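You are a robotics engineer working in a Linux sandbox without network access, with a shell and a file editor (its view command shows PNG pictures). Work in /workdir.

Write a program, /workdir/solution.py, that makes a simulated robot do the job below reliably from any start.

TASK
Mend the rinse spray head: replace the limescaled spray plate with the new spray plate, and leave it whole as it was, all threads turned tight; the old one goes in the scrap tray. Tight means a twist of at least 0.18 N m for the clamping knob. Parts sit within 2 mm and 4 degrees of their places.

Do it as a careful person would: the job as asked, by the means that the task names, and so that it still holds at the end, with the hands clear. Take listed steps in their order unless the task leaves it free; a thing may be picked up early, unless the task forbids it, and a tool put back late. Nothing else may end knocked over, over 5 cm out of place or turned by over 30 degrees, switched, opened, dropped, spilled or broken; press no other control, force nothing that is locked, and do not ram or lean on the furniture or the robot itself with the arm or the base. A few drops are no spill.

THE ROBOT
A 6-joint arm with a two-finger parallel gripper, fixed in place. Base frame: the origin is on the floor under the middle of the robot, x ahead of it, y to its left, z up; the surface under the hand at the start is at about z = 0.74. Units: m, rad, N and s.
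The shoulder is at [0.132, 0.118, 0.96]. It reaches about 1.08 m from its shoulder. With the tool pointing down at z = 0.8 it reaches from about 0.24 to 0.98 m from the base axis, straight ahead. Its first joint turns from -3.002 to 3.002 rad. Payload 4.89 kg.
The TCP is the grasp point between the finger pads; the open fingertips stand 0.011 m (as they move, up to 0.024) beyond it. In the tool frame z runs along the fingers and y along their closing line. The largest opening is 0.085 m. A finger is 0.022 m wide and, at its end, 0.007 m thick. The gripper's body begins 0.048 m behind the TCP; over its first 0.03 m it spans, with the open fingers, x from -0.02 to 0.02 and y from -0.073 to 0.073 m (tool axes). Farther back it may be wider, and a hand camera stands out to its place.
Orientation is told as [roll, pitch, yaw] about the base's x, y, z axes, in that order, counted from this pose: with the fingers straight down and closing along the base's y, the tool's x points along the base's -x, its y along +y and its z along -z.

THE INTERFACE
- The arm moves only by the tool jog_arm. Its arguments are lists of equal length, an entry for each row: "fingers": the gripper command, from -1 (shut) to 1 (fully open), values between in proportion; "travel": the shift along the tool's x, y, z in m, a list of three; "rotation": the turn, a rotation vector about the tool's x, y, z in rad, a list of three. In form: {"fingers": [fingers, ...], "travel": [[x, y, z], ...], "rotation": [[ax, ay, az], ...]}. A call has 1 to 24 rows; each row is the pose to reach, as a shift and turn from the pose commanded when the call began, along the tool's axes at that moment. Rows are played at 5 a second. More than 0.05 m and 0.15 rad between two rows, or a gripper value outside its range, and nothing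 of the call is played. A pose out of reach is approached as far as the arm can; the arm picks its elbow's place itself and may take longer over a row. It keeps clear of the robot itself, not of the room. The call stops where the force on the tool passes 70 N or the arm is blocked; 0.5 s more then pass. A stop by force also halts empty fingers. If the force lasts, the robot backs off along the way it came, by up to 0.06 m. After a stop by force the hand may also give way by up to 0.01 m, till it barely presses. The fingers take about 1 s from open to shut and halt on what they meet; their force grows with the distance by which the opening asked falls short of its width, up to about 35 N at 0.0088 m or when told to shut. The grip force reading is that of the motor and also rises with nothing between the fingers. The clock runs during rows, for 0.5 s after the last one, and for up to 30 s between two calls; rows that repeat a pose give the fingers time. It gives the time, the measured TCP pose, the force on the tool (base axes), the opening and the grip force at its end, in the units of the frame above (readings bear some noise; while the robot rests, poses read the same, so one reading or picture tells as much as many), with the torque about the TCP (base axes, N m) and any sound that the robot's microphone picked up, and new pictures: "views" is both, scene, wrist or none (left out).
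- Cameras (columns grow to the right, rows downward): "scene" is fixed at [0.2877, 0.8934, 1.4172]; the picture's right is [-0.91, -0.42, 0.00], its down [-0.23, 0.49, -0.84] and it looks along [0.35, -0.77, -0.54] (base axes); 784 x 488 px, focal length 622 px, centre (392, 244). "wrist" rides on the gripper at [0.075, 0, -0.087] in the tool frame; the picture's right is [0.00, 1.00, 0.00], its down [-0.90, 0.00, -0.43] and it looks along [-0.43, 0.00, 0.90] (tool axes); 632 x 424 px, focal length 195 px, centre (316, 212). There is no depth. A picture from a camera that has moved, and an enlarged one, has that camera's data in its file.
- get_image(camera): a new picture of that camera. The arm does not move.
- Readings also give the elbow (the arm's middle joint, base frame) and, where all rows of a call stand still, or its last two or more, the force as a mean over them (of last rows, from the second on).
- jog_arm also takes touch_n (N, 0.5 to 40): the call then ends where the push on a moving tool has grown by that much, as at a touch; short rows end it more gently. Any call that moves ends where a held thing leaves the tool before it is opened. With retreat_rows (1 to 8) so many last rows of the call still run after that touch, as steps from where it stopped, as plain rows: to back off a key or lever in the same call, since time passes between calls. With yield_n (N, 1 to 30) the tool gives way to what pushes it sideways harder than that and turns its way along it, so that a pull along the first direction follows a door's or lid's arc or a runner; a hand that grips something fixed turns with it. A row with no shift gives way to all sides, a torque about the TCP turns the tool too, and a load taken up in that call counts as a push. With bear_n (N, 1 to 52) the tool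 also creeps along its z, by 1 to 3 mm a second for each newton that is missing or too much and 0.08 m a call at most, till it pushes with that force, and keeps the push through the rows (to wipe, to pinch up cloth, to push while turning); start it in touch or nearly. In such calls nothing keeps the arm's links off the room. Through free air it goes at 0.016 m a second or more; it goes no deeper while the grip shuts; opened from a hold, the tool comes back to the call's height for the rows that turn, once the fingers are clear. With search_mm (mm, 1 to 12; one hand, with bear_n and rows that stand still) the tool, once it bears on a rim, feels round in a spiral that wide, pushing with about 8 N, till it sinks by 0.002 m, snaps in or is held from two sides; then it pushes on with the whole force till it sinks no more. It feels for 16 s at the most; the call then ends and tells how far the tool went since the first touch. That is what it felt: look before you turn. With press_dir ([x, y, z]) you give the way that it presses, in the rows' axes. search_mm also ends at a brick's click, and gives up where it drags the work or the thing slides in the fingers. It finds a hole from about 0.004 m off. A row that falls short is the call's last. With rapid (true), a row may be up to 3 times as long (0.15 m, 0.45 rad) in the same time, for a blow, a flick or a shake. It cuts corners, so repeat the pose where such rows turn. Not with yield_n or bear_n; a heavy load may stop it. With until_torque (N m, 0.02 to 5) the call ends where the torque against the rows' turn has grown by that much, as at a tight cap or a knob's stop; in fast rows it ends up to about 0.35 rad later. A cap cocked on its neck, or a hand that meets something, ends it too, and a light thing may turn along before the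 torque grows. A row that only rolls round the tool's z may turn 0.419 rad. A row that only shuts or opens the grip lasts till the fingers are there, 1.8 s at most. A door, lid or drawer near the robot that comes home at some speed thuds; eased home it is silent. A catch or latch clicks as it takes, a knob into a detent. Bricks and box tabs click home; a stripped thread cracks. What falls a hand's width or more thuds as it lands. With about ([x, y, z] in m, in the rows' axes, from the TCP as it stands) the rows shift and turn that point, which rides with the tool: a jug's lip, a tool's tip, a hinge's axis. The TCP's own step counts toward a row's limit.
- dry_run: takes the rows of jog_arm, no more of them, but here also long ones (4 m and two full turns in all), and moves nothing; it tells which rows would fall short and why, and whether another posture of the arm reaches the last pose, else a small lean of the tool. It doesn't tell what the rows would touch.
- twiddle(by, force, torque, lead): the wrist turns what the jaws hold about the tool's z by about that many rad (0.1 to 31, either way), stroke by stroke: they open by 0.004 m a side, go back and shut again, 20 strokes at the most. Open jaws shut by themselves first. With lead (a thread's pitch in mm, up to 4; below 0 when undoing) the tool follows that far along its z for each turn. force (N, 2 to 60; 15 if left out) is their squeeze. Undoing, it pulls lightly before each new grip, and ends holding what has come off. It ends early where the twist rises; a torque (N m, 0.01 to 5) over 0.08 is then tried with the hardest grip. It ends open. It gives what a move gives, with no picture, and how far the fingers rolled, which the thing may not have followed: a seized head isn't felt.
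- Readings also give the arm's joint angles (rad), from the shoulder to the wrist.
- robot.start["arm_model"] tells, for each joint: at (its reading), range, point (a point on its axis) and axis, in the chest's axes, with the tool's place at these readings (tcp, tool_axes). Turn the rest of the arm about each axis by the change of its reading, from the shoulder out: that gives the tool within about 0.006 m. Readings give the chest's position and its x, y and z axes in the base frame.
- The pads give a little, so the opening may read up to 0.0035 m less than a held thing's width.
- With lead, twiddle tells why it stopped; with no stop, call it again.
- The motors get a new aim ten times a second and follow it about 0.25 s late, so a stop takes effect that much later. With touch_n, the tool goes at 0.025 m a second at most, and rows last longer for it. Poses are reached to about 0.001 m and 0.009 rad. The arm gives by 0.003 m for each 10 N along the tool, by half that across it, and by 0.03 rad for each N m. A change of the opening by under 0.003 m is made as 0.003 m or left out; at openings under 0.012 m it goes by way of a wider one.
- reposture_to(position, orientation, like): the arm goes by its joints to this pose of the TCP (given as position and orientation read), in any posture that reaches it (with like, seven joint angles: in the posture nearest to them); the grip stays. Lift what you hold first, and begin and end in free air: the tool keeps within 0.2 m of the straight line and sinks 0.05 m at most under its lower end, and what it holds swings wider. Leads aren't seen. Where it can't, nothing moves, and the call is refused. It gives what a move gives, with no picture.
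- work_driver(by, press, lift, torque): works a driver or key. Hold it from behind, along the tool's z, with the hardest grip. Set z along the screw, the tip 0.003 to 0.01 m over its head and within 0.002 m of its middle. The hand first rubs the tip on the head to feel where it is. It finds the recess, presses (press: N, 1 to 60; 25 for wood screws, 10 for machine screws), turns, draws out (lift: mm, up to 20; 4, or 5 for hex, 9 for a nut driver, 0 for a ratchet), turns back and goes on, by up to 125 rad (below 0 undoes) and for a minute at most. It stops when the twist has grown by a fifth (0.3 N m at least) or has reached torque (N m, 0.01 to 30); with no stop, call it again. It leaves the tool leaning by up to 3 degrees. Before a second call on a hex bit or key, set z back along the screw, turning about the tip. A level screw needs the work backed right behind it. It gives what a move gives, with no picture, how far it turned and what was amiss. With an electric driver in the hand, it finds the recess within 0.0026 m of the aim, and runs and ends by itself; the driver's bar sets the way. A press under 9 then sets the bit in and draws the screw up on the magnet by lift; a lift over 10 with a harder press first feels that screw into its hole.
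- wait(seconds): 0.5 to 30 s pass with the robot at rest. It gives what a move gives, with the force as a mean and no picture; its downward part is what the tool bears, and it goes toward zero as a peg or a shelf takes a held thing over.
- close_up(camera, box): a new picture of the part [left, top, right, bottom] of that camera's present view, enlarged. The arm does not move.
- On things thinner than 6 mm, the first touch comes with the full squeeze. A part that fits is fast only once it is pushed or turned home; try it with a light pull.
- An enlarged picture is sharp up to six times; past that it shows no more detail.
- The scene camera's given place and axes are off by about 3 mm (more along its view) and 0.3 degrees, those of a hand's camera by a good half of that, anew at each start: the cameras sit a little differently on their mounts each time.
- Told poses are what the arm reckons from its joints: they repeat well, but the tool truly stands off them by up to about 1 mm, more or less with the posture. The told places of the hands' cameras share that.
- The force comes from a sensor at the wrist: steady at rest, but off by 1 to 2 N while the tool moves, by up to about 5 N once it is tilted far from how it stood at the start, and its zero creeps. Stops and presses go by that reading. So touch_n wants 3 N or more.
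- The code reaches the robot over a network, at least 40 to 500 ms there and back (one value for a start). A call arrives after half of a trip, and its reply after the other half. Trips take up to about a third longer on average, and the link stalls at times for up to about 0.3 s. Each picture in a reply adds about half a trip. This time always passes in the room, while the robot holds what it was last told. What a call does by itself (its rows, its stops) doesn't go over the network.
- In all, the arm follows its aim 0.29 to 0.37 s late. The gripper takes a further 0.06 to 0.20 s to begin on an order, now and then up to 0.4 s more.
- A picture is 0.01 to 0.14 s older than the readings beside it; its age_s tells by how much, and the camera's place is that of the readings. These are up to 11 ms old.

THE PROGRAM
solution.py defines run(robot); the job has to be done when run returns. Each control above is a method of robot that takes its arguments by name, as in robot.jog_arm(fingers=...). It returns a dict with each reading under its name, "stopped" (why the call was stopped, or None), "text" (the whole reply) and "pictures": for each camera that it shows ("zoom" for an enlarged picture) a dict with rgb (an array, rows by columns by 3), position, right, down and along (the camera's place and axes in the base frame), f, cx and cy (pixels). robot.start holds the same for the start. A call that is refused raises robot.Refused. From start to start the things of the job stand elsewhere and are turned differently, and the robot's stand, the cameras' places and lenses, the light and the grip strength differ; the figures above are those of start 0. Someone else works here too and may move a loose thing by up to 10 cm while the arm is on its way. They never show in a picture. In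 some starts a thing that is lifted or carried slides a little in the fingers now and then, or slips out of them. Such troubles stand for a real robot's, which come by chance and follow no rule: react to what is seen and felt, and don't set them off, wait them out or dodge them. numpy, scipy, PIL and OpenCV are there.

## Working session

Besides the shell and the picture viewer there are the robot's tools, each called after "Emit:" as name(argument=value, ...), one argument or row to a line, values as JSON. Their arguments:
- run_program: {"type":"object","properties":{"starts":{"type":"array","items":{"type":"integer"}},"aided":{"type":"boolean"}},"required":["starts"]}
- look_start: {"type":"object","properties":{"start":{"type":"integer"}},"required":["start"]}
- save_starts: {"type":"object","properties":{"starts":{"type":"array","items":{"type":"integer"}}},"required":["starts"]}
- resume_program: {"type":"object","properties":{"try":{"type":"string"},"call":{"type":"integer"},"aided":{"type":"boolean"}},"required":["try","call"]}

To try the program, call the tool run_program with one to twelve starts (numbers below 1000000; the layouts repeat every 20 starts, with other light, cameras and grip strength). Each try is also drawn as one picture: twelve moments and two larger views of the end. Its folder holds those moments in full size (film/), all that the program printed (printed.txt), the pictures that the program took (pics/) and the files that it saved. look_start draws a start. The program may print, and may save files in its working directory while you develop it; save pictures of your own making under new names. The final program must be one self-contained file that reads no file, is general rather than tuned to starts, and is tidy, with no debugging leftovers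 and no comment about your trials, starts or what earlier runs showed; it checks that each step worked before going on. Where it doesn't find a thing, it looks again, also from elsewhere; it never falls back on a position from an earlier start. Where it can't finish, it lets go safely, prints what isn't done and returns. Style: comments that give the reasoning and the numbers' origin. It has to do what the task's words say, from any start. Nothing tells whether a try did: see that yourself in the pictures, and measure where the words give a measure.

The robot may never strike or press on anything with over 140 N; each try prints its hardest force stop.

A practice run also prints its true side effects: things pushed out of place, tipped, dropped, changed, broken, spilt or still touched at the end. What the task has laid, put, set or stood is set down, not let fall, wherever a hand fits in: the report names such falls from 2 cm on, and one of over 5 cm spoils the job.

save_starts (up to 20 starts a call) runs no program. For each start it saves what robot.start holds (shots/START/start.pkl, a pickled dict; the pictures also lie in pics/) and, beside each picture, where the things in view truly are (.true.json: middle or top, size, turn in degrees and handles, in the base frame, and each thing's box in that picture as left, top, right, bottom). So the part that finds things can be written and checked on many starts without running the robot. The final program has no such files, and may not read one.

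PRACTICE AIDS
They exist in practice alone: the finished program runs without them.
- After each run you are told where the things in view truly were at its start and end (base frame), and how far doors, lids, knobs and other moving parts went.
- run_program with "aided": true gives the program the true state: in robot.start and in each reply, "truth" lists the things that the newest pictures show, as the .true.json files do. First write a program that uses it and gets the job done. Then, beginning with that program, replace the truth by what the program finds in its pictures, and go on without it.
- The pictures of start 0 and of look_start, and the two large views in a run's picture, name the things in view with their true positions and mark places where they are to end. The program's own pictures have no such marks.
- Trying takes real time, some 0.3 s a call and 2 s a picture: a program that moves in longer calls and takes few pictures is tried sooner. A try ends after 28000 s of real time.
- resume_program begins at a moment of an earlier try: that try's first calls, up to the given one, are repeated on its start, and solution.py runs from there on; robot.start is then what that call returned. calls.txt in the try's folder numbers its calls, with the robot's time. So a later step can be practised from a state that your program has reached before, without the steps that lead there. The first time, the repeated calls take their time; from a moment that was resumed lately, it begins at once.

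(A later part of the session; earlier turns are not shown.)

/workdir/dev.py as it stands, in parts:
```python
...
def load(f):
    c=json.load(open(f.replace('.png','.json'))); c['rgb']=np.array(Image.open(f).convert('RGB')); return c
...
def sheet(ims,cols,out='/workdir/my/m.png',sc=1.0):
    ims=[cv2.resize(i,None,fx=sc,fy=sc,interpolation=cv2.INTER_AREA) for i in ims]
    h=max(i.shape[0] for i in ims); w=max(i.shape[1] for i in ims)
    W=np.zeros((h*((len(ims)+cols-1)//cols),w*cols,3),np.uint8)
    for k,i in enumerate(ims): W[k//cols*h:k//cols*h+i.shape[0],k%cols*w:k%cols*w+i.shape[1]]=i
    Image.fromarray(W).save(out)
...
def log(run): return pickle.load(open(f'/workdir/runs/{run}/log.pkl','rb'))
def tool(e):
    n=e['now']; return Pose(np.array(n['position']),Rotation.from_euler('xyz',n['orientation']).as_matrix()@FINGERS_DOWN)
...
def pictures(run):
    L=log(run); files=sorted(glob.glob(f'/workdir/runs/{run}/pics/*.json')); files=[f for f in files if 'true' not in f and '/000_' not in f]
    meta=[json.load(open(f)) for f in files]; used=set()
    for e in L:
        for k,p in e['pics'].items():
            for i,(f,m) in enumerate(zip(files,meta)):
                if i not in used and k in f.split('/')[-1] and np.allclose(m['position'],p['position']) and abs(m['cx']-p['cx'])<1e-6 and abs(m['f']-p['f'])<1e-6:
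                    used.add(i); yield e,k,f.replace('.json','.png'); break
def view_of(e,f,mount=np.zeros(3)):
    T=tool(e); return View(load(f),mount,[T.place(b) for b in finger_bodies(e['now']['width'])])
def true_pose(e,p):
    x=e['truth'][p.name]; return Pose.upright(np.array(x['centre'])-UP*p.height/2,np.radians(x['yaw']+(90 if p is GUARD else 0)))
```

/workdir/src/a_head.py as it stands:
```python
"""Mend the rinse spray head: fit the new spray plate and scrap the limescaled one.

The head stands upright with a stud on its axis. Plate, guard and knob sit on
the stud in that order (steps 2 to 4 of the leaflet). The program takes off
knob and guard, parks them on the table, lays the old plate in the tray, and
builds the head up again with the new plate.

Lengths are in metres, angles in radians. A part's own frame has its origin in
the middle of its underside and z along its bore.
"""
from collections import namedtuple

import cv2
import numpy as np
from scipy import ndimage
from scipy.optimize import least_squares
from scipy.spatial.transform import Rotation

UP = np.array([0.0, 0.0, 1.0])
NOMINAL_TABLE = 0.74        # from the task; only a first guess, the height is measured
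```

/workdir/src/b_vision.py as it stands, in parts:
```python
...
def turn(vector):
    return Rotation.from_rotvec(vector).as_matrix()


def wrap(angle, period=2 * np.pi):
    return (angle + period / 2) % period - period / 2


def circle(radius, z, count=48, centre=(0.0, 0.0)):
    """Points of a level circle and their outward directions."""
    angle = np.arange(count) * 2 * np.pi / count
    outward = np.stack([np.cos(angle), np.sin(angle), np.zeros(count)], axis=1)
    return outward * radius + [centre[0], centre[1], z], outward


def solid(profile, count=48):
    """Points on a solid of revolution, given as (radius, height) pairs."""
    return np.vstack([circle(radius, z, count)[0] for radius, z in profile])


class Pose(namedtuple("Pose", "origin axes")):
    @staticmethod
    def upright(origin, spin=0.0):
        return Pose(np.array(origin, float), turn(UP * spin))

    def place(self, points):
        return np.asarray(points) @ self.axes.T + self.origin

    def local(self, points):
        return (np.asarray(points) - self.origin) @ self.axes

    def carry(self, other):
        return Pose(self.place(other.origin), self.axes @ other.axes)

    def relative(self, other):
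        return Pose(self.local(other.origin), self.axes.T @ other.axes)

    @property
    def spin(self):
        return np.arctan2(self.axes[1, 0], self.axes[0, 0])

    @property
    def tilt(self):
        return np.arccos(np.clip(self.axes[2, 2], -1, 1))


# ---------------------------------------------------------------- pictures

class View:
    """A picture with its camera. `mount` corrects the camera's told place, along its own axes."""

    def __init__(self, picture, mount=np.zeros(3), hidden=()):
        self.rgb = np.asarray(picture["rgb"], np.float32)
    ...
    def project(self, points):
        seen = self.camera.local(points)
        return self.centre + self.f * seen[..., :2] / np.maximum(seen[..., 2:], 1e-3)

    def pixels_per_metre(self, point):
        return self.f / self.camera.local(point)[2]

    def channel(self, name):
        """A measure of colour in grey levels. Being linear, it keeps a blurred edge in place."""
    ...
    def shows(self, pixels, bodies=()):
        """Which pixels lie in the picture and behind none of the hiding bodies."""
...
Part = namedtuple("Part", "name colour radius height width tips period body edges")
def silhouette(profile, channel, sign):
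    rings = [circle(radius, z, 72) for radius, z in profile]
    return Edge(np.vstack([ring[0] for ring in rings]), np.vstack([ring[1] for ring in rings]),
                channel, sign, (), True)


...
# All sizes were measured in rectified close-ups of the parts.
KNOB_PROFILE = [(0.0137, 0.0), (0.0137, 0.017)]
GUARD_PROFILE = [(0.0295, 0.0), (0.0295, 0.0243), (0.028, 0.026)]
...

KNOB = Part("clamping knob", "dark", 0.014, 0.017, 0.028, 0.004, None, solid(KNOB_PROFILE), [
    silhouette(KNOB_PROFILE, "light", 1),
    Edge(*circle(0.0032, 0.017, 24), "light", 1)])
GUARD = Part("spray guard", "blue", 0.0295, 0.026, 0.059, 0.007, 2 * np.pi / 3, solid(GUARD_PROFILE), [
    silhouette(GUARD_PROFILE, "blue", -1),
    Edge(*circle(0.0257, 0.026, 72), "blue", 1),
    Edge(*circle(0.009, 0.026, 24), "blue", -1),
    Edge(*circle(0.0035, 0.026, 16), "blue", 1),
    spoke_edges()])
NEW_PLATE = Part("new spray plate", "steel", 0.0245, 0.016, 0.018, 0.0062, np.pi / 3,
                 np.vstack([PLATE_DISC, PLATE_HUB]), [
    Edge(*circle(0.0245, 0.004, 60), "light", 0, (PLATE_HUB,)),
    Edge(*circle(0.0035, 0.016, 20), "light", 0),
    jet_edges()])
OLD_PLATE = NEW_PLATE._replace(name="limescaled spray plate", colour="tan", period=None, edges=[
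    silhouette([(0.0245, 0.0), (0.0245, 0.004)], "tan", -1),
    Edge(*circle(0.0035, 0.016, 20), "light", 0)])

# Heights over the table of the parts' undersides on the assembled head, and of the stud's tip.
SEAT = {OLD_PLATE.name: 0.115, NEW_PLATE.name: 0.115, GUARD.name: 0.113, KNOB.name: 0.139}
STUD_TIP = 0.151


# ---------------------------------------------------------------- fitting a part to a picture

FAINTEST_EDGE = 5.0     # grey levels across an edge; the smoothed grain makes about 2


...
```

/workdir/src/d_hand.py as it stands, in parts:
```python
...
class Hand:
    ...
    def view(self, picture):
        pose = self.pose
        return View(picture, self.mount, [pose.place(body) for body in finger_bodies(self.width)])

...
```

View /workdir/my/m2.png

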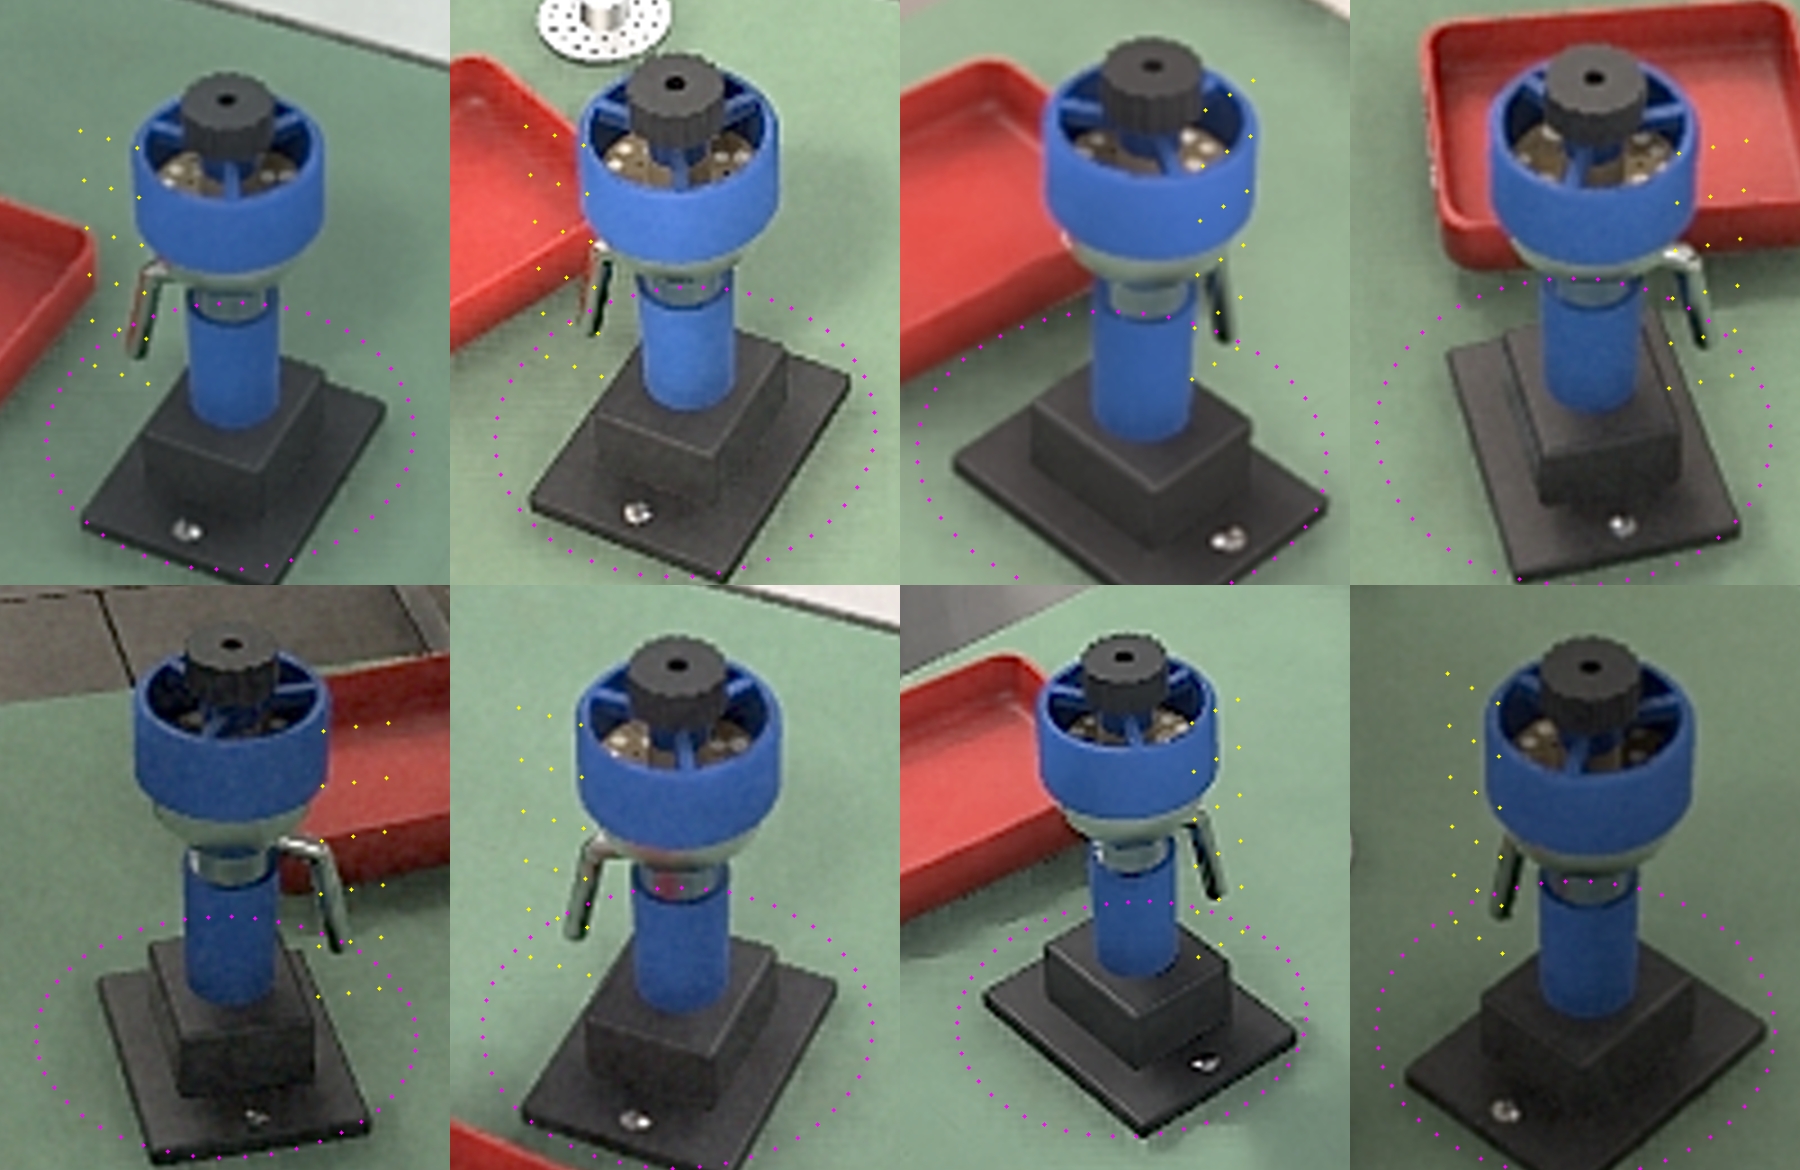

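View /workdir/my/m.png

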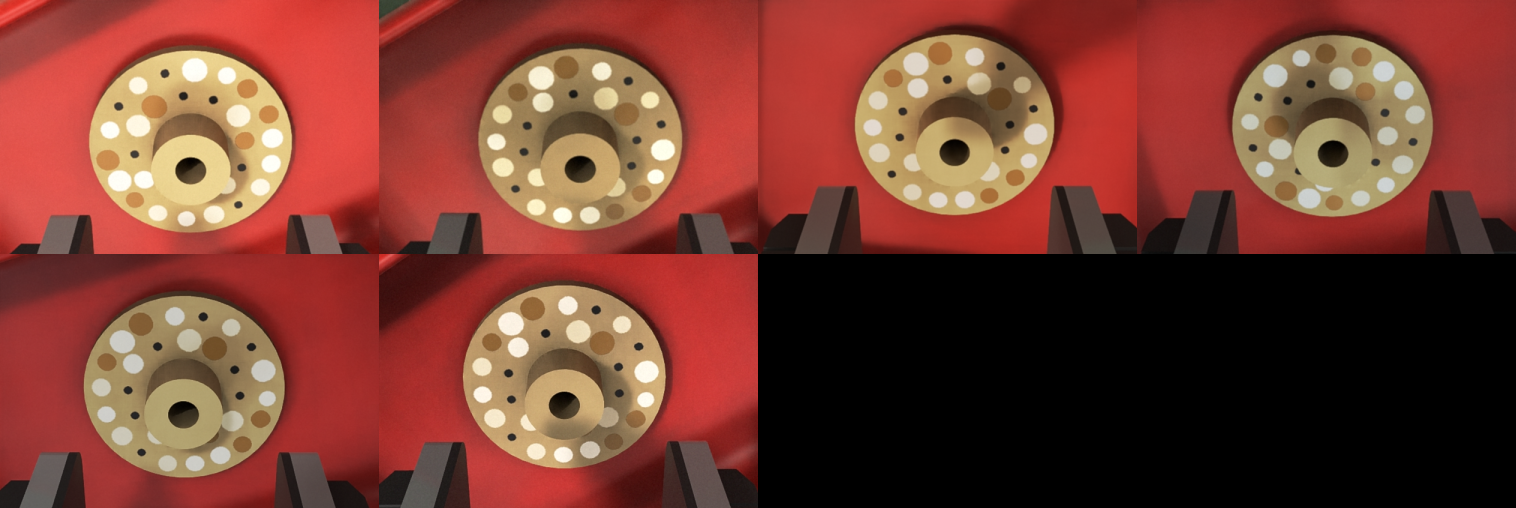

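```bash
cd /workdir && python - <<'E'
import re
p='src/a_head.py'; s=open(p).read()
s=s.replace("from collections import namedtuple\n","from collections import namedtuple\nfrom enum import IntEnum\n")
open(p,'w').write(s)
p='src/b_vision.py'; s=open(p).read()
s=s.replace('''# ---------------------------------------------------------------- pictures

class View:''','''# ---------------------------------------------------------------- pictures

Colour = IntEnum("Colour", "UNSEEN GREEN BLUE RED TAN DARK STEEL")


class View:''')
s=s.replace('''    @staticmethod
    def sample(''','''    def colours(self, points):
        """The colour seen at each point. Hues are taken as shares of the brightness, so that
        light and shade drop out; each limit is about half of what the thing itself shows."""
        light = self.channel("light")
        green, blue, red, tan = (self.channel(name) / (light + 10) for name in ("green", "blue", "red", "tan"))
        table_light = np.median(light[green > 0.08]) if np.any(green > 0.08) else np.median(light)
        image = np.select([blue > 0.25, red > 0.3, light < 0.3 * table_light, green > 0.08,
                           light < 0.6 * table_light, tan > 0.15],
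                          [Colour.BLUE, Colour.RED, Colour.DARK, Colour.GREEN, Colour.DARK, Colour.TAN],
                          Colour.STEEL)
        pixels = self.project(points)
        index = np.clip(pixels, 0, self.size - 1).astype(int)
        return np.where(self.shows(pixels), image[index[..., 1], index[..., 0]], Colour.UNSEEN)

    @staticmethod
    def sample(''')
s=s.replace('''KNOB_PROFILE = [(0.0137, 0.0), (0.0137, 0.017)]''','''KNOB_FLUTES = [(0.01385, 0.004), (0.01385, 0.017)]      # a narrower collar lies under them''')
s=s.replace('''KNOB = Part("clamping knob", "dark", 0.014, 0.017, 0.028, 0.004, None, solid(KNOB_PROFILE), [
    silhouette(KNOB_PROFILE, "light", 1),''','''KNOB = Part("clamping knob", Colour.DARK, 0.014, 0.017, 0.028, 0.004, None,
            solid([(0.014, 0.0), (0.014, 0.017)]), [
    silhouette(KNOB_FLUTES, "light", 1),''')
s=s.replace('''GUARD = Part("spray guard", "blue", 0.0295, 0.026, 0.059, 0.007, 2 * np.pi / 3, solid(GUARD_PROFILE), [''','''GUARD = Part("spray guard", Colour.BLUE, 0.0295, 0.026, 0.059, 0.007, 2 * np.pi / 3,
             solid(GUARD_PROFILE), [''')
s=s.replace('''Part("new spray plate", "steel",''','''Part("new spray plate", Colour.STEEL,''').replace('colour="tan"','colour=Colour.TAN')
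s=s.replace('''# Heights over the table of the parts' undersides on the assembled head, and of the stud's tip.
''','''CLAMPED_GUARD = GUARD._replace(edges=[
    edge._replace(behind=(solid([(0.015, 0.026), (0.015, 0.044)]),)) for edge in GUARD.edges])

# Heights over the table of the parts' undersides on the assembled head, and of the stud's tip.
''')
s=s.replace('''STUD_TIP = 0.151
''','''STUD_TIP = 0.151
HEAD_TOP = SEAT[KNOB.name] + KNOB.height
# The head's outline as (radius, height): foot, lever, bowl, then guard and knob in their places.
HEAD_OUTLINE = [(0.058, 0.008), (0.044, 0.05), (0.034, 0.08), (0.03, 0.11), (0.03, 0.139), (0.014, HEAD_TOP)]
TRAY_SIDES = np.array([0.10, 0.13])
TRAY_RIM, TRAY_FLOOR = 0.025, 0.004
''')
open(p,'w').write(s)
E
cat > src/c_find.py <<'E'


# ---------------------------------------------------------------- the table from above

CELL = 0.0025       # about one pixel of the hand camera from its lookout


def level_grid(centre, span):
    steps = np.arange(-span, span + CELL / 2, CELL)
    return centre + np.stack([*np.meshgrid(steps, steps), np.zeros((len(steps),) * 2)], axis=-1)


def ring_share(mask, inner, outer):
    """For each cell, the share of set cells between two distances from it."""
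    steps = np.arange(-np.ceil(outer / CELL), np.ceil(outer / CELL) + 1) * CELL
    distance = np.hypot(*np.meshgrid(steps, steps))
    ring = np.float32((distance >= inner) & (distance <= outer))
    return cv2.filter2D(np.float32(mask), -1, ring / ring.sum(), borderType=cv2.BORDER_CONSTANT)


def peaks(grid, score, floor, count=3):
    """The best cells that score over `floor`, at least 4 cm apart."""
    found = []
    while len(found) < count and score.max() > floor:
        found.append(grid[np.unravel_index(score.argmax(), score.shape)])
        score = score * (np.linalg.norm(grid - found[-1], axis=-1) > 0.04)
    return found


def within_reach(points):
    """The tool reaches 0.24 to 0.98 m from the base axis; some of that is left for turning."""
    distance = np.hypot(points[..., 0], points[..., 1])
    return (distance > 0.3) & (distance < 0.93)


def head_candidates(view):
    """Places where the head may stand: a blue rim at the guard's height, a dark knob over it
    and green table round its foot. The leaflet's drawings of it have white round them."""
    grid = level_grid(UP * NOMINAL_TABLE, 0.95)
    blue = view.colours(grid + UP * SEAT[KNOB.name]) == Colour.BLUE
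    rim = ring_share(blue, 0.025, 0.030) - ring_share(blue, 0.036, 0.046)
    knob = ring_share(view.colours(grid + UP * HEAD_TOP) == Colour.DARK, 0, 0.011)
    table = ring_share(view.colours(grid) == Colour.GREEN, 0.07, 0.12)
    return peaks(grid, rim * knob * table * within_reach(grid), 0.03)


class Table:
    """The table round the head, as the colour last seen in each cell."""

    def __init__(self, head):
        self.head = head
        self.grid = level_grid(head, 0.4)
        self.colour = np.full(self.grid.shape[:2], Colour.UNSEEN)

    def update(self, view):
        seen = view.colours(self.grid)
        sight = view.camera.origin - self.grid
        # In a flat view low things would seem to cover much of the table behind them.
        steep = np.hypot(sight[..., 0], sight[..., 1]) < 1.2 * sight[..., 2]
        self.colour = np.where(steep & (seen != Colour.UNSEEN), seen, self.colour)

    def distance(self, point):
        return np.linalg.norm((self.grid - point)[..., :2], axis=-1)

    def candidates(self, part):
        """Patches of the part's colour and size that have table or tray beside them."""
        own = self.colour == part.colour
        around = part.radius + 0.008, part.radius + 0.018
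        score = ring_share(own, 0, part.radius) - ring_share(own, *around)
        ground = ring_share(np.isin(self.colour, (Colour.GREEN, Colour.RED)), *around) > 0.2
        return peaks(self.grid, score * ground * within_reach(self.grid), 0.2)

    def room(self):
        """Each cell's distance from the nearest one that is not bare table."""
        return ndimage.distance_transform_edt(ndimage.median_filter(self.colour == Colour.GREEN, 3)) * CELL

    def free_spot(self):
        """Bare table with room for the fingers, a gripper's width from the head but no farther."""
        score = np.minimum(self.room(), 0.07) - 0.15 * np.abs(self.distance(self.head) - 0.13)
        usable = within_reach(self.grid) & (self.distance(self.head) > 0.1)
        return self.grid[np.unravel_index(np.where(usable, score, -1).argmax(), score.shape)]

    def is_free(self, spot, radius):
        return self.room()[self.distance(spot) < 2 * CELL].max() > radius

    def tray_cells(self):
        labels, count = ndimage.label(self.colour == Colour.RED)
        if count == 0:
            return labels > 0
        return ndimage.binary_fill_holes(labels == 1 + np.bincount(labels.ravel())[1:].argmax())

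    def obstacles(self, but, radius):
        """Points on top of all that stands near a place, leaving out a circle round it.
        Whatever is not bare table is taken as high as the guard, and as rising from its edge
        like the leaflet's stand (1.4 in 1). Of the tray only the rim counts."""
        tray = self.tray_cells()
        floor = ndimage.distance_transform_edt(tray) * CELL > 0.012
        depth = ndimage.distance_transform_edt(~(ndimage.median_filter(self.colour == Colour.GREEN, 3) | floor))
        height = np.clip(1.4 * depth * CELL, GUARD.height, 0.27)
        distance = self.distance(but)
        near = (depth > 0) & (distance > radius) & (distance < 0.2) & (self.distance(self.head) > 0.058)
        near[::2] = near[:, ::2] = False
        return np.vstack([self.grid[near] + np.outer(height[near], UP), self.head + solid(HEAD_OUTLINE)])


def tray_outline(view, near):
    """Middle, axes and sides of the red patch that a picture shows at the rim's height."""
    grid = level_grid(near + UP * TRAY_RIM, 0.25)
    labels, count = ndimage.label(ndimage.median_filter(view.colours(grid) == Colour.RED, 3))
    if count == 0:
        return None
    cells = grid[labels == 1 + np.bincount(labels.ravel())[1:].argmax()]
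    middle, sides, angle = cv2.minAreaRect(np.float32(cells[:, :2]))
    return Pose.upright([*middle, near[2]], np.radians(angle)), np.array(sides)
E
cat > t5.py <<'E'
from dev import *
PAL=np.array([[0,0,0],[255,0,255],[0,160,0],[0,0,255],[255,0,0],[230,190,90],[30,30,30],[220,220,220]],np.uint8)
for s in range(20):
    v=View(load(f'shots/{s}/pics/000_scene.png'))
    T={x['name']:x for x in json.load(open(f'shots/{s}/pics/000_scene.true.json'))['things']}
    H=np.array(T['spray guard']['centre']); t=time.time()
    c=head_candidates(v); w=head_candidates(View(load(f'shots/{s}/pics/000_wrist.png')))
    print(s,[((x-H)[:2]*1000).round() for x in c],[((x-H)[:2]*1000).round() for x in w],round(time.time()-t,2))
ims=[]
for s in (1,2,3,6,13,17):
    tb=None
    for e,k,f in pictures(f'008_start{s}'):
        if k=='wrist' and e['tag'] in('survey',):
            H=true_pose(e,GUARD).origin*[1,1,0]+UP*0.74
            tb=tb or Table(H); v=view_of(e,f); 
            print(s,'head',[((x-H)[:2]*1000).round() for x in head_candidates(v)],end=' ')
            v.hidden.append(H+solid(HEAD_OUTLINE[2:]+[(0.03,0)])); tb.update(v)
            o=tray_outline(v,H); x=e['truth']['scrap tray']; print('tray',((o[0].origin-x.get('centre',x.get('top')))*1000).round(),o[1])
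            last=e
    im=PAL[tb.colour]; 
    print('   plate',[((c-true_pose(last,NEW_PLATE).origin)*1000).round() for c in tb.candidates(NEW_PLATE)],[len(tb.candidates(p)) for p in (KNOB,GUARD,OLD_PLATE)])
    q=((tb.free_spot()-tb.grid[0,0])/CELL)[:2].astype(int); cv2.circle(im,tuple(q),4,(255,255,0),-1)
    ims.append(im)
sheet(ims,3,sc=1.8)
E
python t5.py
```

```text
0 [array([-13.,  20.]), array([165., -10.]), array([202., -60.])] [array([ -5., -13.]), array([  -5., -110.]), array([ -45., -115.])] 7.37
1 [array([-3., -0.]), array([-53., -28.]), array([175., -25.])] [array([2., 7.]), array([-5., 92.]), array([22., 62.])] 6.23
2 [array([-18.,  15.]), array([152., -38.]), array([122., -65.])] [array([ -0., -10.]), array([-30., -83.]), array([  7., -65.])] 4.82
3 [array([12., 10.]), array([ -38., -163.]), array([82., 70.])] [array([-3., 15.]), array([-3., 95.]), array([-118., -108.])] 4.41
4 [array([-15., -20.]), array([-93., -68.])] [array([-10.,   7.]), array([-80.,  60.])] 4.55
5 [array([-8.,  7.]), array([200., -68.]), array([-60.,  30.])] [array([ -8., -13.]), array([-55., -85.]), array([207., -88.])] 2.7
6 [array([  5., -15.]), array([243., -55.]), array([ 30., -98.])] [array([-7.,  5.]), array([-57.,  12.]), array([-32.,  45.])] 4.27
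7 [array([-15.,  17.]), array([-83.,  77.]), array([-38.,  75.])] [array([-10., -18.]), array([ -23., -103.]), array([-40.,  25.])] 3.98
8 [array([ -0., -15.]), array([ 197., -200.]), array([-40., -88.])] [array([-13.,   2.]), array([-60.,  -5.]), array([-53.,  35.])] 2.7
9 [array([ -3., -15.]), array([ -10., -120.]), array([45., -5.])] [array([ -3., -10.]), array([-10., -90.]), array([-35., -58.])] 3.15
10 [array([-10.,  20.]), array([162., -13.]), array([192., -63.])] [array([-8., -3.]), array([-43., -33.]), array([-58.,   5.])] 2.62
11 [array([-3., 10.]), array([177., -70.]), array([-58.,  35.])] [array([-0., -8.]), array([-33., -55.]), array([252., -40.])] 2.55
12 [array([ -8., -13.]), array([ 182., -208.]), array([-73., -70.])] [array([ -3., -18.]), array([ -43., -100.]), array([ -0., -78.])] 2.93
13 [array([ 2., -5.]), array([190., -78.]), array([-50.,  27.])] [array([-3., -3.]), array([-40.,  20.]), array([ 157., -155.])] 5.02
14 [array([ 5., 10.]), array([ -65., -153.]), array([47., 85.])] [array([-153.,  -53.]), array([-125.,  -23.])] 3.2
15 [array([15.,  7.]), array([ -48., -183.]), array([70., 72.])] [array([-8.,  7.]), array([-153., -158.]), array([-55.,  72.])] 3.64
16 [array([-15.,  12.]), array([175., -50.]), array([-78.,  60.])] [array([-3., -0.]), array([-35.,  25.])] 3.65
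17 [array([-0.,  5.]), array([195., -70.]), array([-45.,  37.])] [array([-10., -18.]), array([-35.,  25.]), array([ 172., -175.])] 3.08
18 [array([-5.,  7.]), array([192., -60.]), array([ 210., -113.])] [array([ -3., -18.]), array([ 180., -173.]), array([  7., -65.])] 5.86
19 [array([-5., 15.]), array([185., -70.]), array([-55.,  35.])] [array([-0., -5.]), array([-20., -53.]), array([ 20., -55.])] 3.45
1 head [array([-0., -0.]), array([ 192., -100.]), array([170.,  -5.])] tray [-21. -43. -12.] [0.0532 0.1241]
1 head [array([-0., -0.]), array([167.,  -3.])] tray [  1.  -2. -12.] [0.1075 0.1325]
   plate [array([2., 1., 0.]), array([-146.,  231.,    0.]), array([137., -74.,   0.])] [3, 0, 0]
2 head [array([2., 2.]), array([180.,  -0.])] tray [  3.   1. -12.] [0.1058 0.1327]
2 head [array([-0.,  2.]), array([ 220., -130.]), array([180.,  -0.])] tray [ -0.   2. -12.] [0.1064 0.1329]
   plate [array([3., 2., 0.]), array([-352., -195.,    0.]), array([128., -55.,   0.])] [3, 0, 0]
3 head [array([-0.,  2.]), array([  -5., -163.])] tray [  1.   5. -12.] [0.1065 0.1331]
3 head [array([-3.,  2.])] tray [ -0.   3. -12.] [0.1067 0.1336]
   plate [array([-3.,  1.,  0.]), array([ 112., -114.,    0.]), array([124., 353.,   0.])] [3, 0, 0]
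6 head [array([ 0., -0.])] tray [ -0.  -1. -12.] [0.1034 0.1303]
6 head [array([0., 2.]), array([190.,  55.])] tray [ -2.   1. -12.] [0.1044 0.1319]
   plate [array([-3.,  2.,  0.]), array([-23., 152.,   0.]), array([-448.,  149.,    0.])] [3, 0, 0]
13 head [array([-3., -3.]), array([ 190., -100.]), array([165.,  -0.])] tray [ -1.  -4. -12.] [0.1312 0.1051]
13 head [array([-0., -3.]), array([ 192., -103.]), array([167.,   2.])] tray [  2.  -5. -12.] [0.1313 0.1062]
   plate [array([ 2., -3.,  0.]), array([142., -70.,   0.]), array([ 37., 230.,   0.])] [3, 0, 0]
17 head [array([-3., -0.]), array([ 190., -100.]), array([167.,  -5.])] tray [ -4.  -3. -12.] [0.1046 0.1322]
17 head [array([-0., -5.]), array([ 192., -103.]), array([ 210., -140.])] tray [ -0.  -6. -12.] [0.1063 0.1324]
   plate [array([ 2., -3.,  0.]), array([165., -66.,   0.]), array([-33., 234.,   0.])] [3, 0, 0]
```

View /workdir/my/m.png

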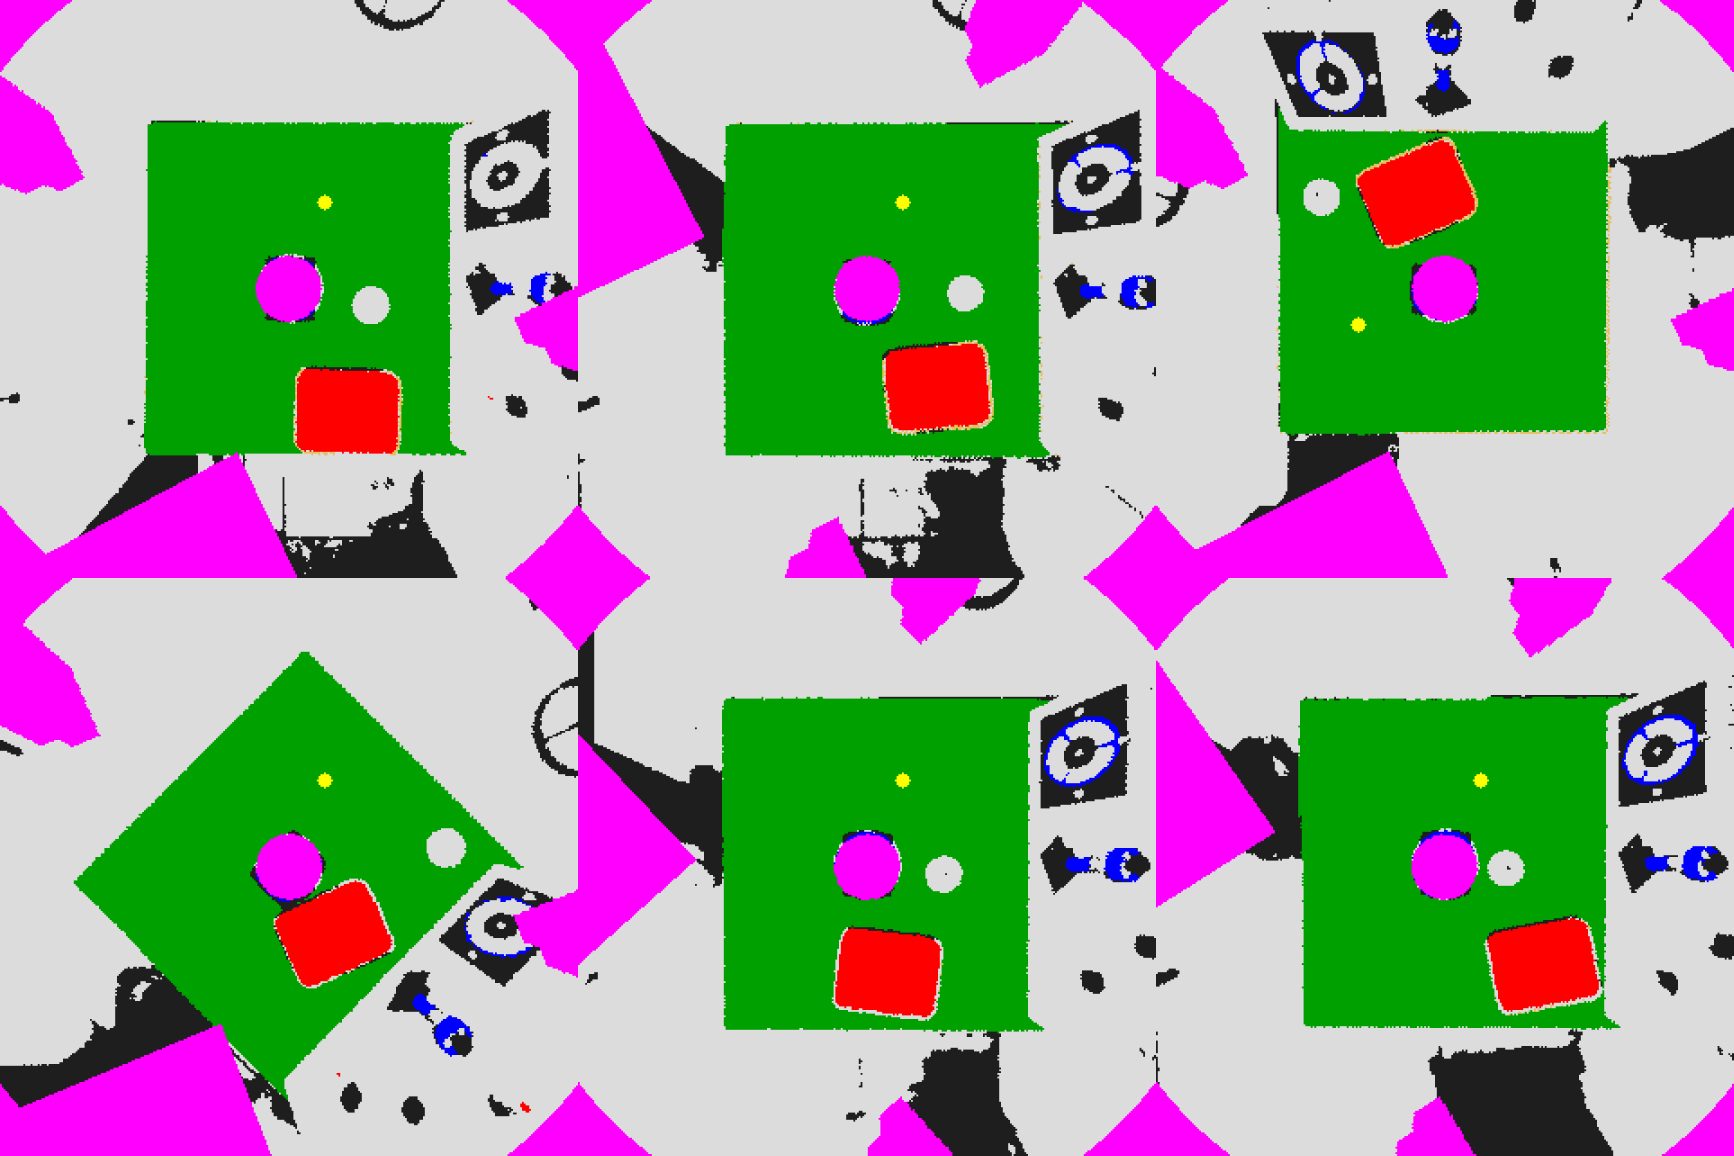

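```bash
cd /workdir && cat > src/d_hand.py <<'E'


# ---------------------------------------------------------------- the arm

FINGERS_DOWN = np.diag([-1.0, 1.0, -1.0])   # the tool's axes at orientation [0, 0, 0]
FULL_OPENING = 0.085
WRIST_LIMIT = 2.8       # of the last joint's 3.05 rad, the rest is margin
GENTLY = {"speed": 0.015, "touch_n": 4}     # short rows, and a stop just over the sensor's drift


def tip_length(opening):
    """How far the fingertips stand beyond the TCP. Each finger swings on a 57.5 mm link,
    which gives the stated 11 mm when open and 24 mm when shut."""
    return np.sqrt(0.0575 ** 2 - (opening / 2 - 0.0055) ** 2) - 0.033


def attitude(yaw, lean=0.0):
    """Tool axes for a yaw and a lean about the closing line (positive lowers the camera)."""
    return turn(UP * yaw) @ turn([0, -lean, 0]) @ FINGERS_DOWN


def box(x, y, z):
    return np.array([[a, b, c] for a in x for b in y for c in z])


def finger_bodies(opening):
    """Convex bodies round each finger's pad, back and links, in the tool's frame."""
    half, tip = opening / 2, tip_length(opening)
    for side in (-1, 1):
        yield box((-0.012, 0.012), (side * (half - 0.0012), side * (half + 0.008)), (tip - 0.04, tip + 0.0005))
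        yield box((-0.009, 0.009), (side * half, side * (half + 0.016)), (tip - 0.04, tip - 0.002))
        yield np.vstack([box((-0.016, 0.016), (side * half, side * (half + 0.03)), (tip - 0.034,)),
                         box((-0.021, 0.021), (side * 0.005, side * 0.075), (-0.06,))])
    yield np.vstack([box((-0.021, 0.021), (-0.04, 0.04), (-0.047,)), box((-0.04, 0.036), (-0.04, 0.04), (-0.07,))])


def clearance(tool, opening, points):
    """The least distance of the points from what the gripper sweeps on its way in along its z."""
    half, tip = opening / 2, tip_length(opening)
    # Least x, greatest x, greatest |y| and greatest z of: pads, their backs, inner and outer
    # links, the round body (as two boxes), the camera and the box opposite it.
    boxes = np.array([(-0.012, 0.012, half + 0.008, tip), (-0.009, 0.009, half + 0.016, tip - 0.002),
                      (-0.02, 0.02, half + 0.032, tip - 0.034), (-0.02, 0.02, 0.073, -0.04),
                      (-0.04, 0.04, 0.022, -0.07), (-0.032, 0.032, 0.035, -0.07),
                      (0.0, 0.10, 0.02, -0.07), (-0.062, 0.0, 0.025, -0.08)])
    x, y, z = tool.local(points).T[..., None]
    gaps = np.array([np.maximum(boxes[:, 0] - x, x - boxes[:, 1]), np.abs(y) - boxes[:, 2], z - boxes[:, 3]])
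    return np.min(np.linalg.norm(np.maximum(gaps, 0), axis=0) + np.minimum(gaps.max(axis=0), 0))


class Hand:
    """The gripper and its camera, moved in the base frame.

    Rows count from the commanded pose, and the arm lands some 0.5 mm beside it, anew with
    each move. So moves start from `aim`, a running estimate of the commanded pose, while
    pictures and grips go by the measured `pose`."""

    def __init__(self, robot):
        self.robot = robot
        self.now = robot.start
        self.aim = self.pose
        self.opening = FULL_OPENING         # as commanded
        self.mount = np.zeros(3)            # correction of the hand camera
        self.lens = View(robot.start["pictures"]["wrist"])
        self.lens_on_tool = self.pose.relative(self.lens.told)
        self.first_axis = np.array(robot.start["arm_model"]["point"][0])[:2]

    @property
    def pose(self):
        axes = Rotation.from_euler("xyz", self.now["orientation"]).as_matrix() @ FINGERS_DOWN
        return Pose(np.array(self.now["position"]), axes)

    @property
    def height(self):
        return self.now["position"][2]

    @property
    def width(self):
        return self.now["width"]

    @property
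    def wrist(self):
        return self.now["joint angles"][-1]

    @property
    def yaw(self):
        """The tool's yaw, unwrapped so that a turn between two yaws stays in the joint's range."""
        rough = self.now["joint angles"][0] - self.wrist
        closing = self.aim.axes[:, 1]
        return rough + wrap(np.arctan2(-closing[0], closing[1]) - rough)

    @property
    def lean(self):
        along = turn(-UP * self.yaw) @ self.aim.axes[:, 2]
        return np.arctan2(along[0], -along[2])

    def mid_yaw(self, point):
        """The yaw that puts the last joint in mid-range over a point. It equals the first
        joint's angle: the point's bearing, less what the wrist's 134 mm side offset takes."""
        x, y = np.asarray(point)[:2] - self.first_axis
        return np.arctan2(y, x) - np.arcsin(min(1.0, 0.134 / np.hypot(x, y)))

    def jog(self, travel, rotation, trust=0.0, **options):
        """Play rows; returns why the arm stopped short, or None. `trust` is the share by
        which the estimate of the commanded pose is drawn to the reading."""
        fingers = 2 * self.opening / FULL_OPENING - 1
        self.now = self.robot.jog_arm(fingers=[fingers] * len(travel), travel=np.asarray(travel).tolist(),
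                                      rotation=np.asarray(rotation).tolist(), **options)
        end = self.aim.carry(Pose(travel[-1], turn(rotation[-1])))
        off = end.relative(self.pose)
        if self.now["stopped"] or "bear_n" in options or np.linalg.norm(off.origin) > 0.005:
            trust = 1.0
        self.aim = end.carry(Pose(off.origin * trust, turn(Rotation.from_matrix(off.axes).as_rotvec() * trust)))
        return self.now["stopped"]

    def move(self, to, yaw=None, lean=None, speed=0.2, **options):
        """Go straight to a pose; returns why the arm stopped short, or None."""
        yaw = self.yaw if yaw is None else yaw
        lean = self.lean if lean is None else lean
        while True:
            start, yaw0, lean0 = self.aim, self.yaw, self.lean
            askew = Rotation.from_matrix(attitude(yaw0, lean0).T @ start.axes).as_rotvec()
            rows = int(max(1, np.ceil(np.linalg.norm(to - start.origin) / (speed * 0.2)),
                           np.ceil((np.hypot(yaw - yaw0, lean - lean0) + np.linalg.norm(askew)) / 0.135)))
            # 22 rows at most keep a call's turn under half a circle, where rotation vectors flip.
            shares = np.arange(1, min(rows, 22) + 1) / rows
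            axes = [attitude(yaw0 + s * (yaw - yaw0), lean0 + s * (lean - lean0)) @ turn(askew * (1 - s))
                    for s in shares]
            stopped = self.jog(np.outer(shares, start.local(to)),
                               Rotation.from_matrix(start.axes.T @ np.array(axes)).as_rotvec(), 0.2, **options)
            if stopped or rows <= 22:
                return stopped

    def move_to_height(self, height, **options):
        return self.move(np.array([*self.aim.origin[:2], height]), **options)

    def roll(self, angle, step=0.41, **options):
        """Turn about the tool's z; positive is clockwise from above, which tightens."""
        rows = int(np.clip(np.ceil(abs(angle) / step), 1, 24))
        return self.jog(np.zeros((rows, 3)), np.outer(np.arange(1, rows + 1) / rows, UP * angle), **options)

    def stay(self, rows=2, **options):
        return self.jog(np.zeros((rows, 3)), np.zeros((rows, 3)), **options)

    def set_opening(self, opening):
        self.opening = opening
        self.stay()

    def twist(self):
        """The torque against a clockwise turn, as the mean of three readings."""
        readings = []
        for _ in range(3):
            self.now = self.robot.wait(seconds=0.5)
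            readings.append(self.now["ft_torque"][2])
        return np.mean(readings)

    def view(self, picture):
        pose = self.pose
        return View(picture, self.mount, [pose.place(body) for body in finger_bodies(self.width)])

    def look(self):
        return self.view(self.robot.get_image(camera="wrist")["pictures"]["wrist"])

    def look_closely(self, points, margin=0.008):
        """A close-up that takes in the points and a margin round them."""
        self.lens.camera = self.pose.carry(self.lens_on_tool)
        pixels, size = self.lens.project(points), self.lens.size
        low, high = pixels.min(axis=0), pixels.max(axis=0)
        needed = high - low + 2 * margin * self.lens.pixels_per_metre(np.mean(points, axis=0))
        extent = size * np.clip(np.max(needed / size), 1 / 6, 1)    # sharp up to six times
        corner = np.clip((low + high - extent) / 2, 0, size - extent)
        frame = [int(value) for value in (*corner, *(corner + extent))]
        return self.view(self.robot.close_up(camera="wrist", box=frame)["pictures"]["zoom"])
E
python - <<'E'
exec(open('/workdir/dev.py').read())
# sign check: does positive lean lower the camera?
for l in (0,0.3):
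    A=attitude(0,l); print(l,A@[0.075,0,-0.087],A[:,2], np.arctan2(A[0,2],-A[2,2]))
E
sed -i 's/^TRAY_SIDES = .*/TRAY_SIDES = np.array([0.104, 0.132])/' src/b_vision.py; grep -o '"text": "[^"]*"' -r runs/008_start2 2>/dev/null | head -1; python - <<'E'
exec(open('/workdir/dev.py').read())
for r in ('004_start0','005_start0','006_start0','007_start0'):
    try: L=log(r)
    except Exception as e: print(r,e); continue
    for e in L:
        if e['call']=='wait': print(r,e['text'][:600]); break
L=log('008_start2'); print(L[188]['text']); print([ (e['now']['ft_torque'][2]) for e in L[:60]])
E
```

```text
0 [-0.075  0.     0.087] [ 0.  0. -1.] 0.0
0.3 [-0.0974  0.      0.061 ] [ 0.2955  0.     -0.9553] 0.30000000000000004
004_start0 [Errno 2] No such file or directory: '/workdir/runs/004_start0/log.pkl'
005_start0 [Errno 2] No such file or directory: '/workdir/runs/005_start0/log.pkl'
006_start0 [Errno 2] No such file or directory: '/workdir/runs/006_start0/log.pkl'
007_start0 [Errno 2] No such file or directory: '/workdir/runs/007_start0/log.pkl'
clock: 284.3
position: [0.5445, 0.3044, 0.9283]
orientation: [0.007, -0.002, 3.022]
wrist_force: [0.1, 0.2, 0.2]
ft_torque: [-0.03, 0.01, -0.01]
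width: 0.0281
grasp_force: 30.1
joint angles: [0.326, 0.284, 0.0, 1.815, 2.094, 1.578, -2.697]
elbow: [0.1699, 0.0451, 1.3681]
joints allow a turn about the tool's z of: [5.76, -0.349]
chest position: [-0.0, 0.0001, 0.96]
chest axes: [[1.0, 0.0, 0.0], [0.0, 1.0, 0.0], [0.0, 0.0, 1.0]]
[0.0, 0.0, 0.0, 0.0, 0.01, 0.01, 0.01, 0.01, 0.01, -0.01, 0.01, 0.01, 0.0, 0.0, 0.0, 0.0, -0.01, -0.01, 0.01, 0.0, 0.01, 0.0, 0.0, -0.07, -0.04, -0.03, -0.03, 0.0, 0.0, 0.0, 0.0, 0.0, 0.0, -0.01, -0.03, 0.0, 0.0, 0.0, 0.0, 0.0, -0.01, 0.0, -0.03, 0.0, 0.0, -0.01, -0.01, 0.0, 0.0, 0.0, -0.03, 0.01, 0.0, -0.01, 0.01, -0.01, -0.01, 0.02, -0.04, 0.0]
```

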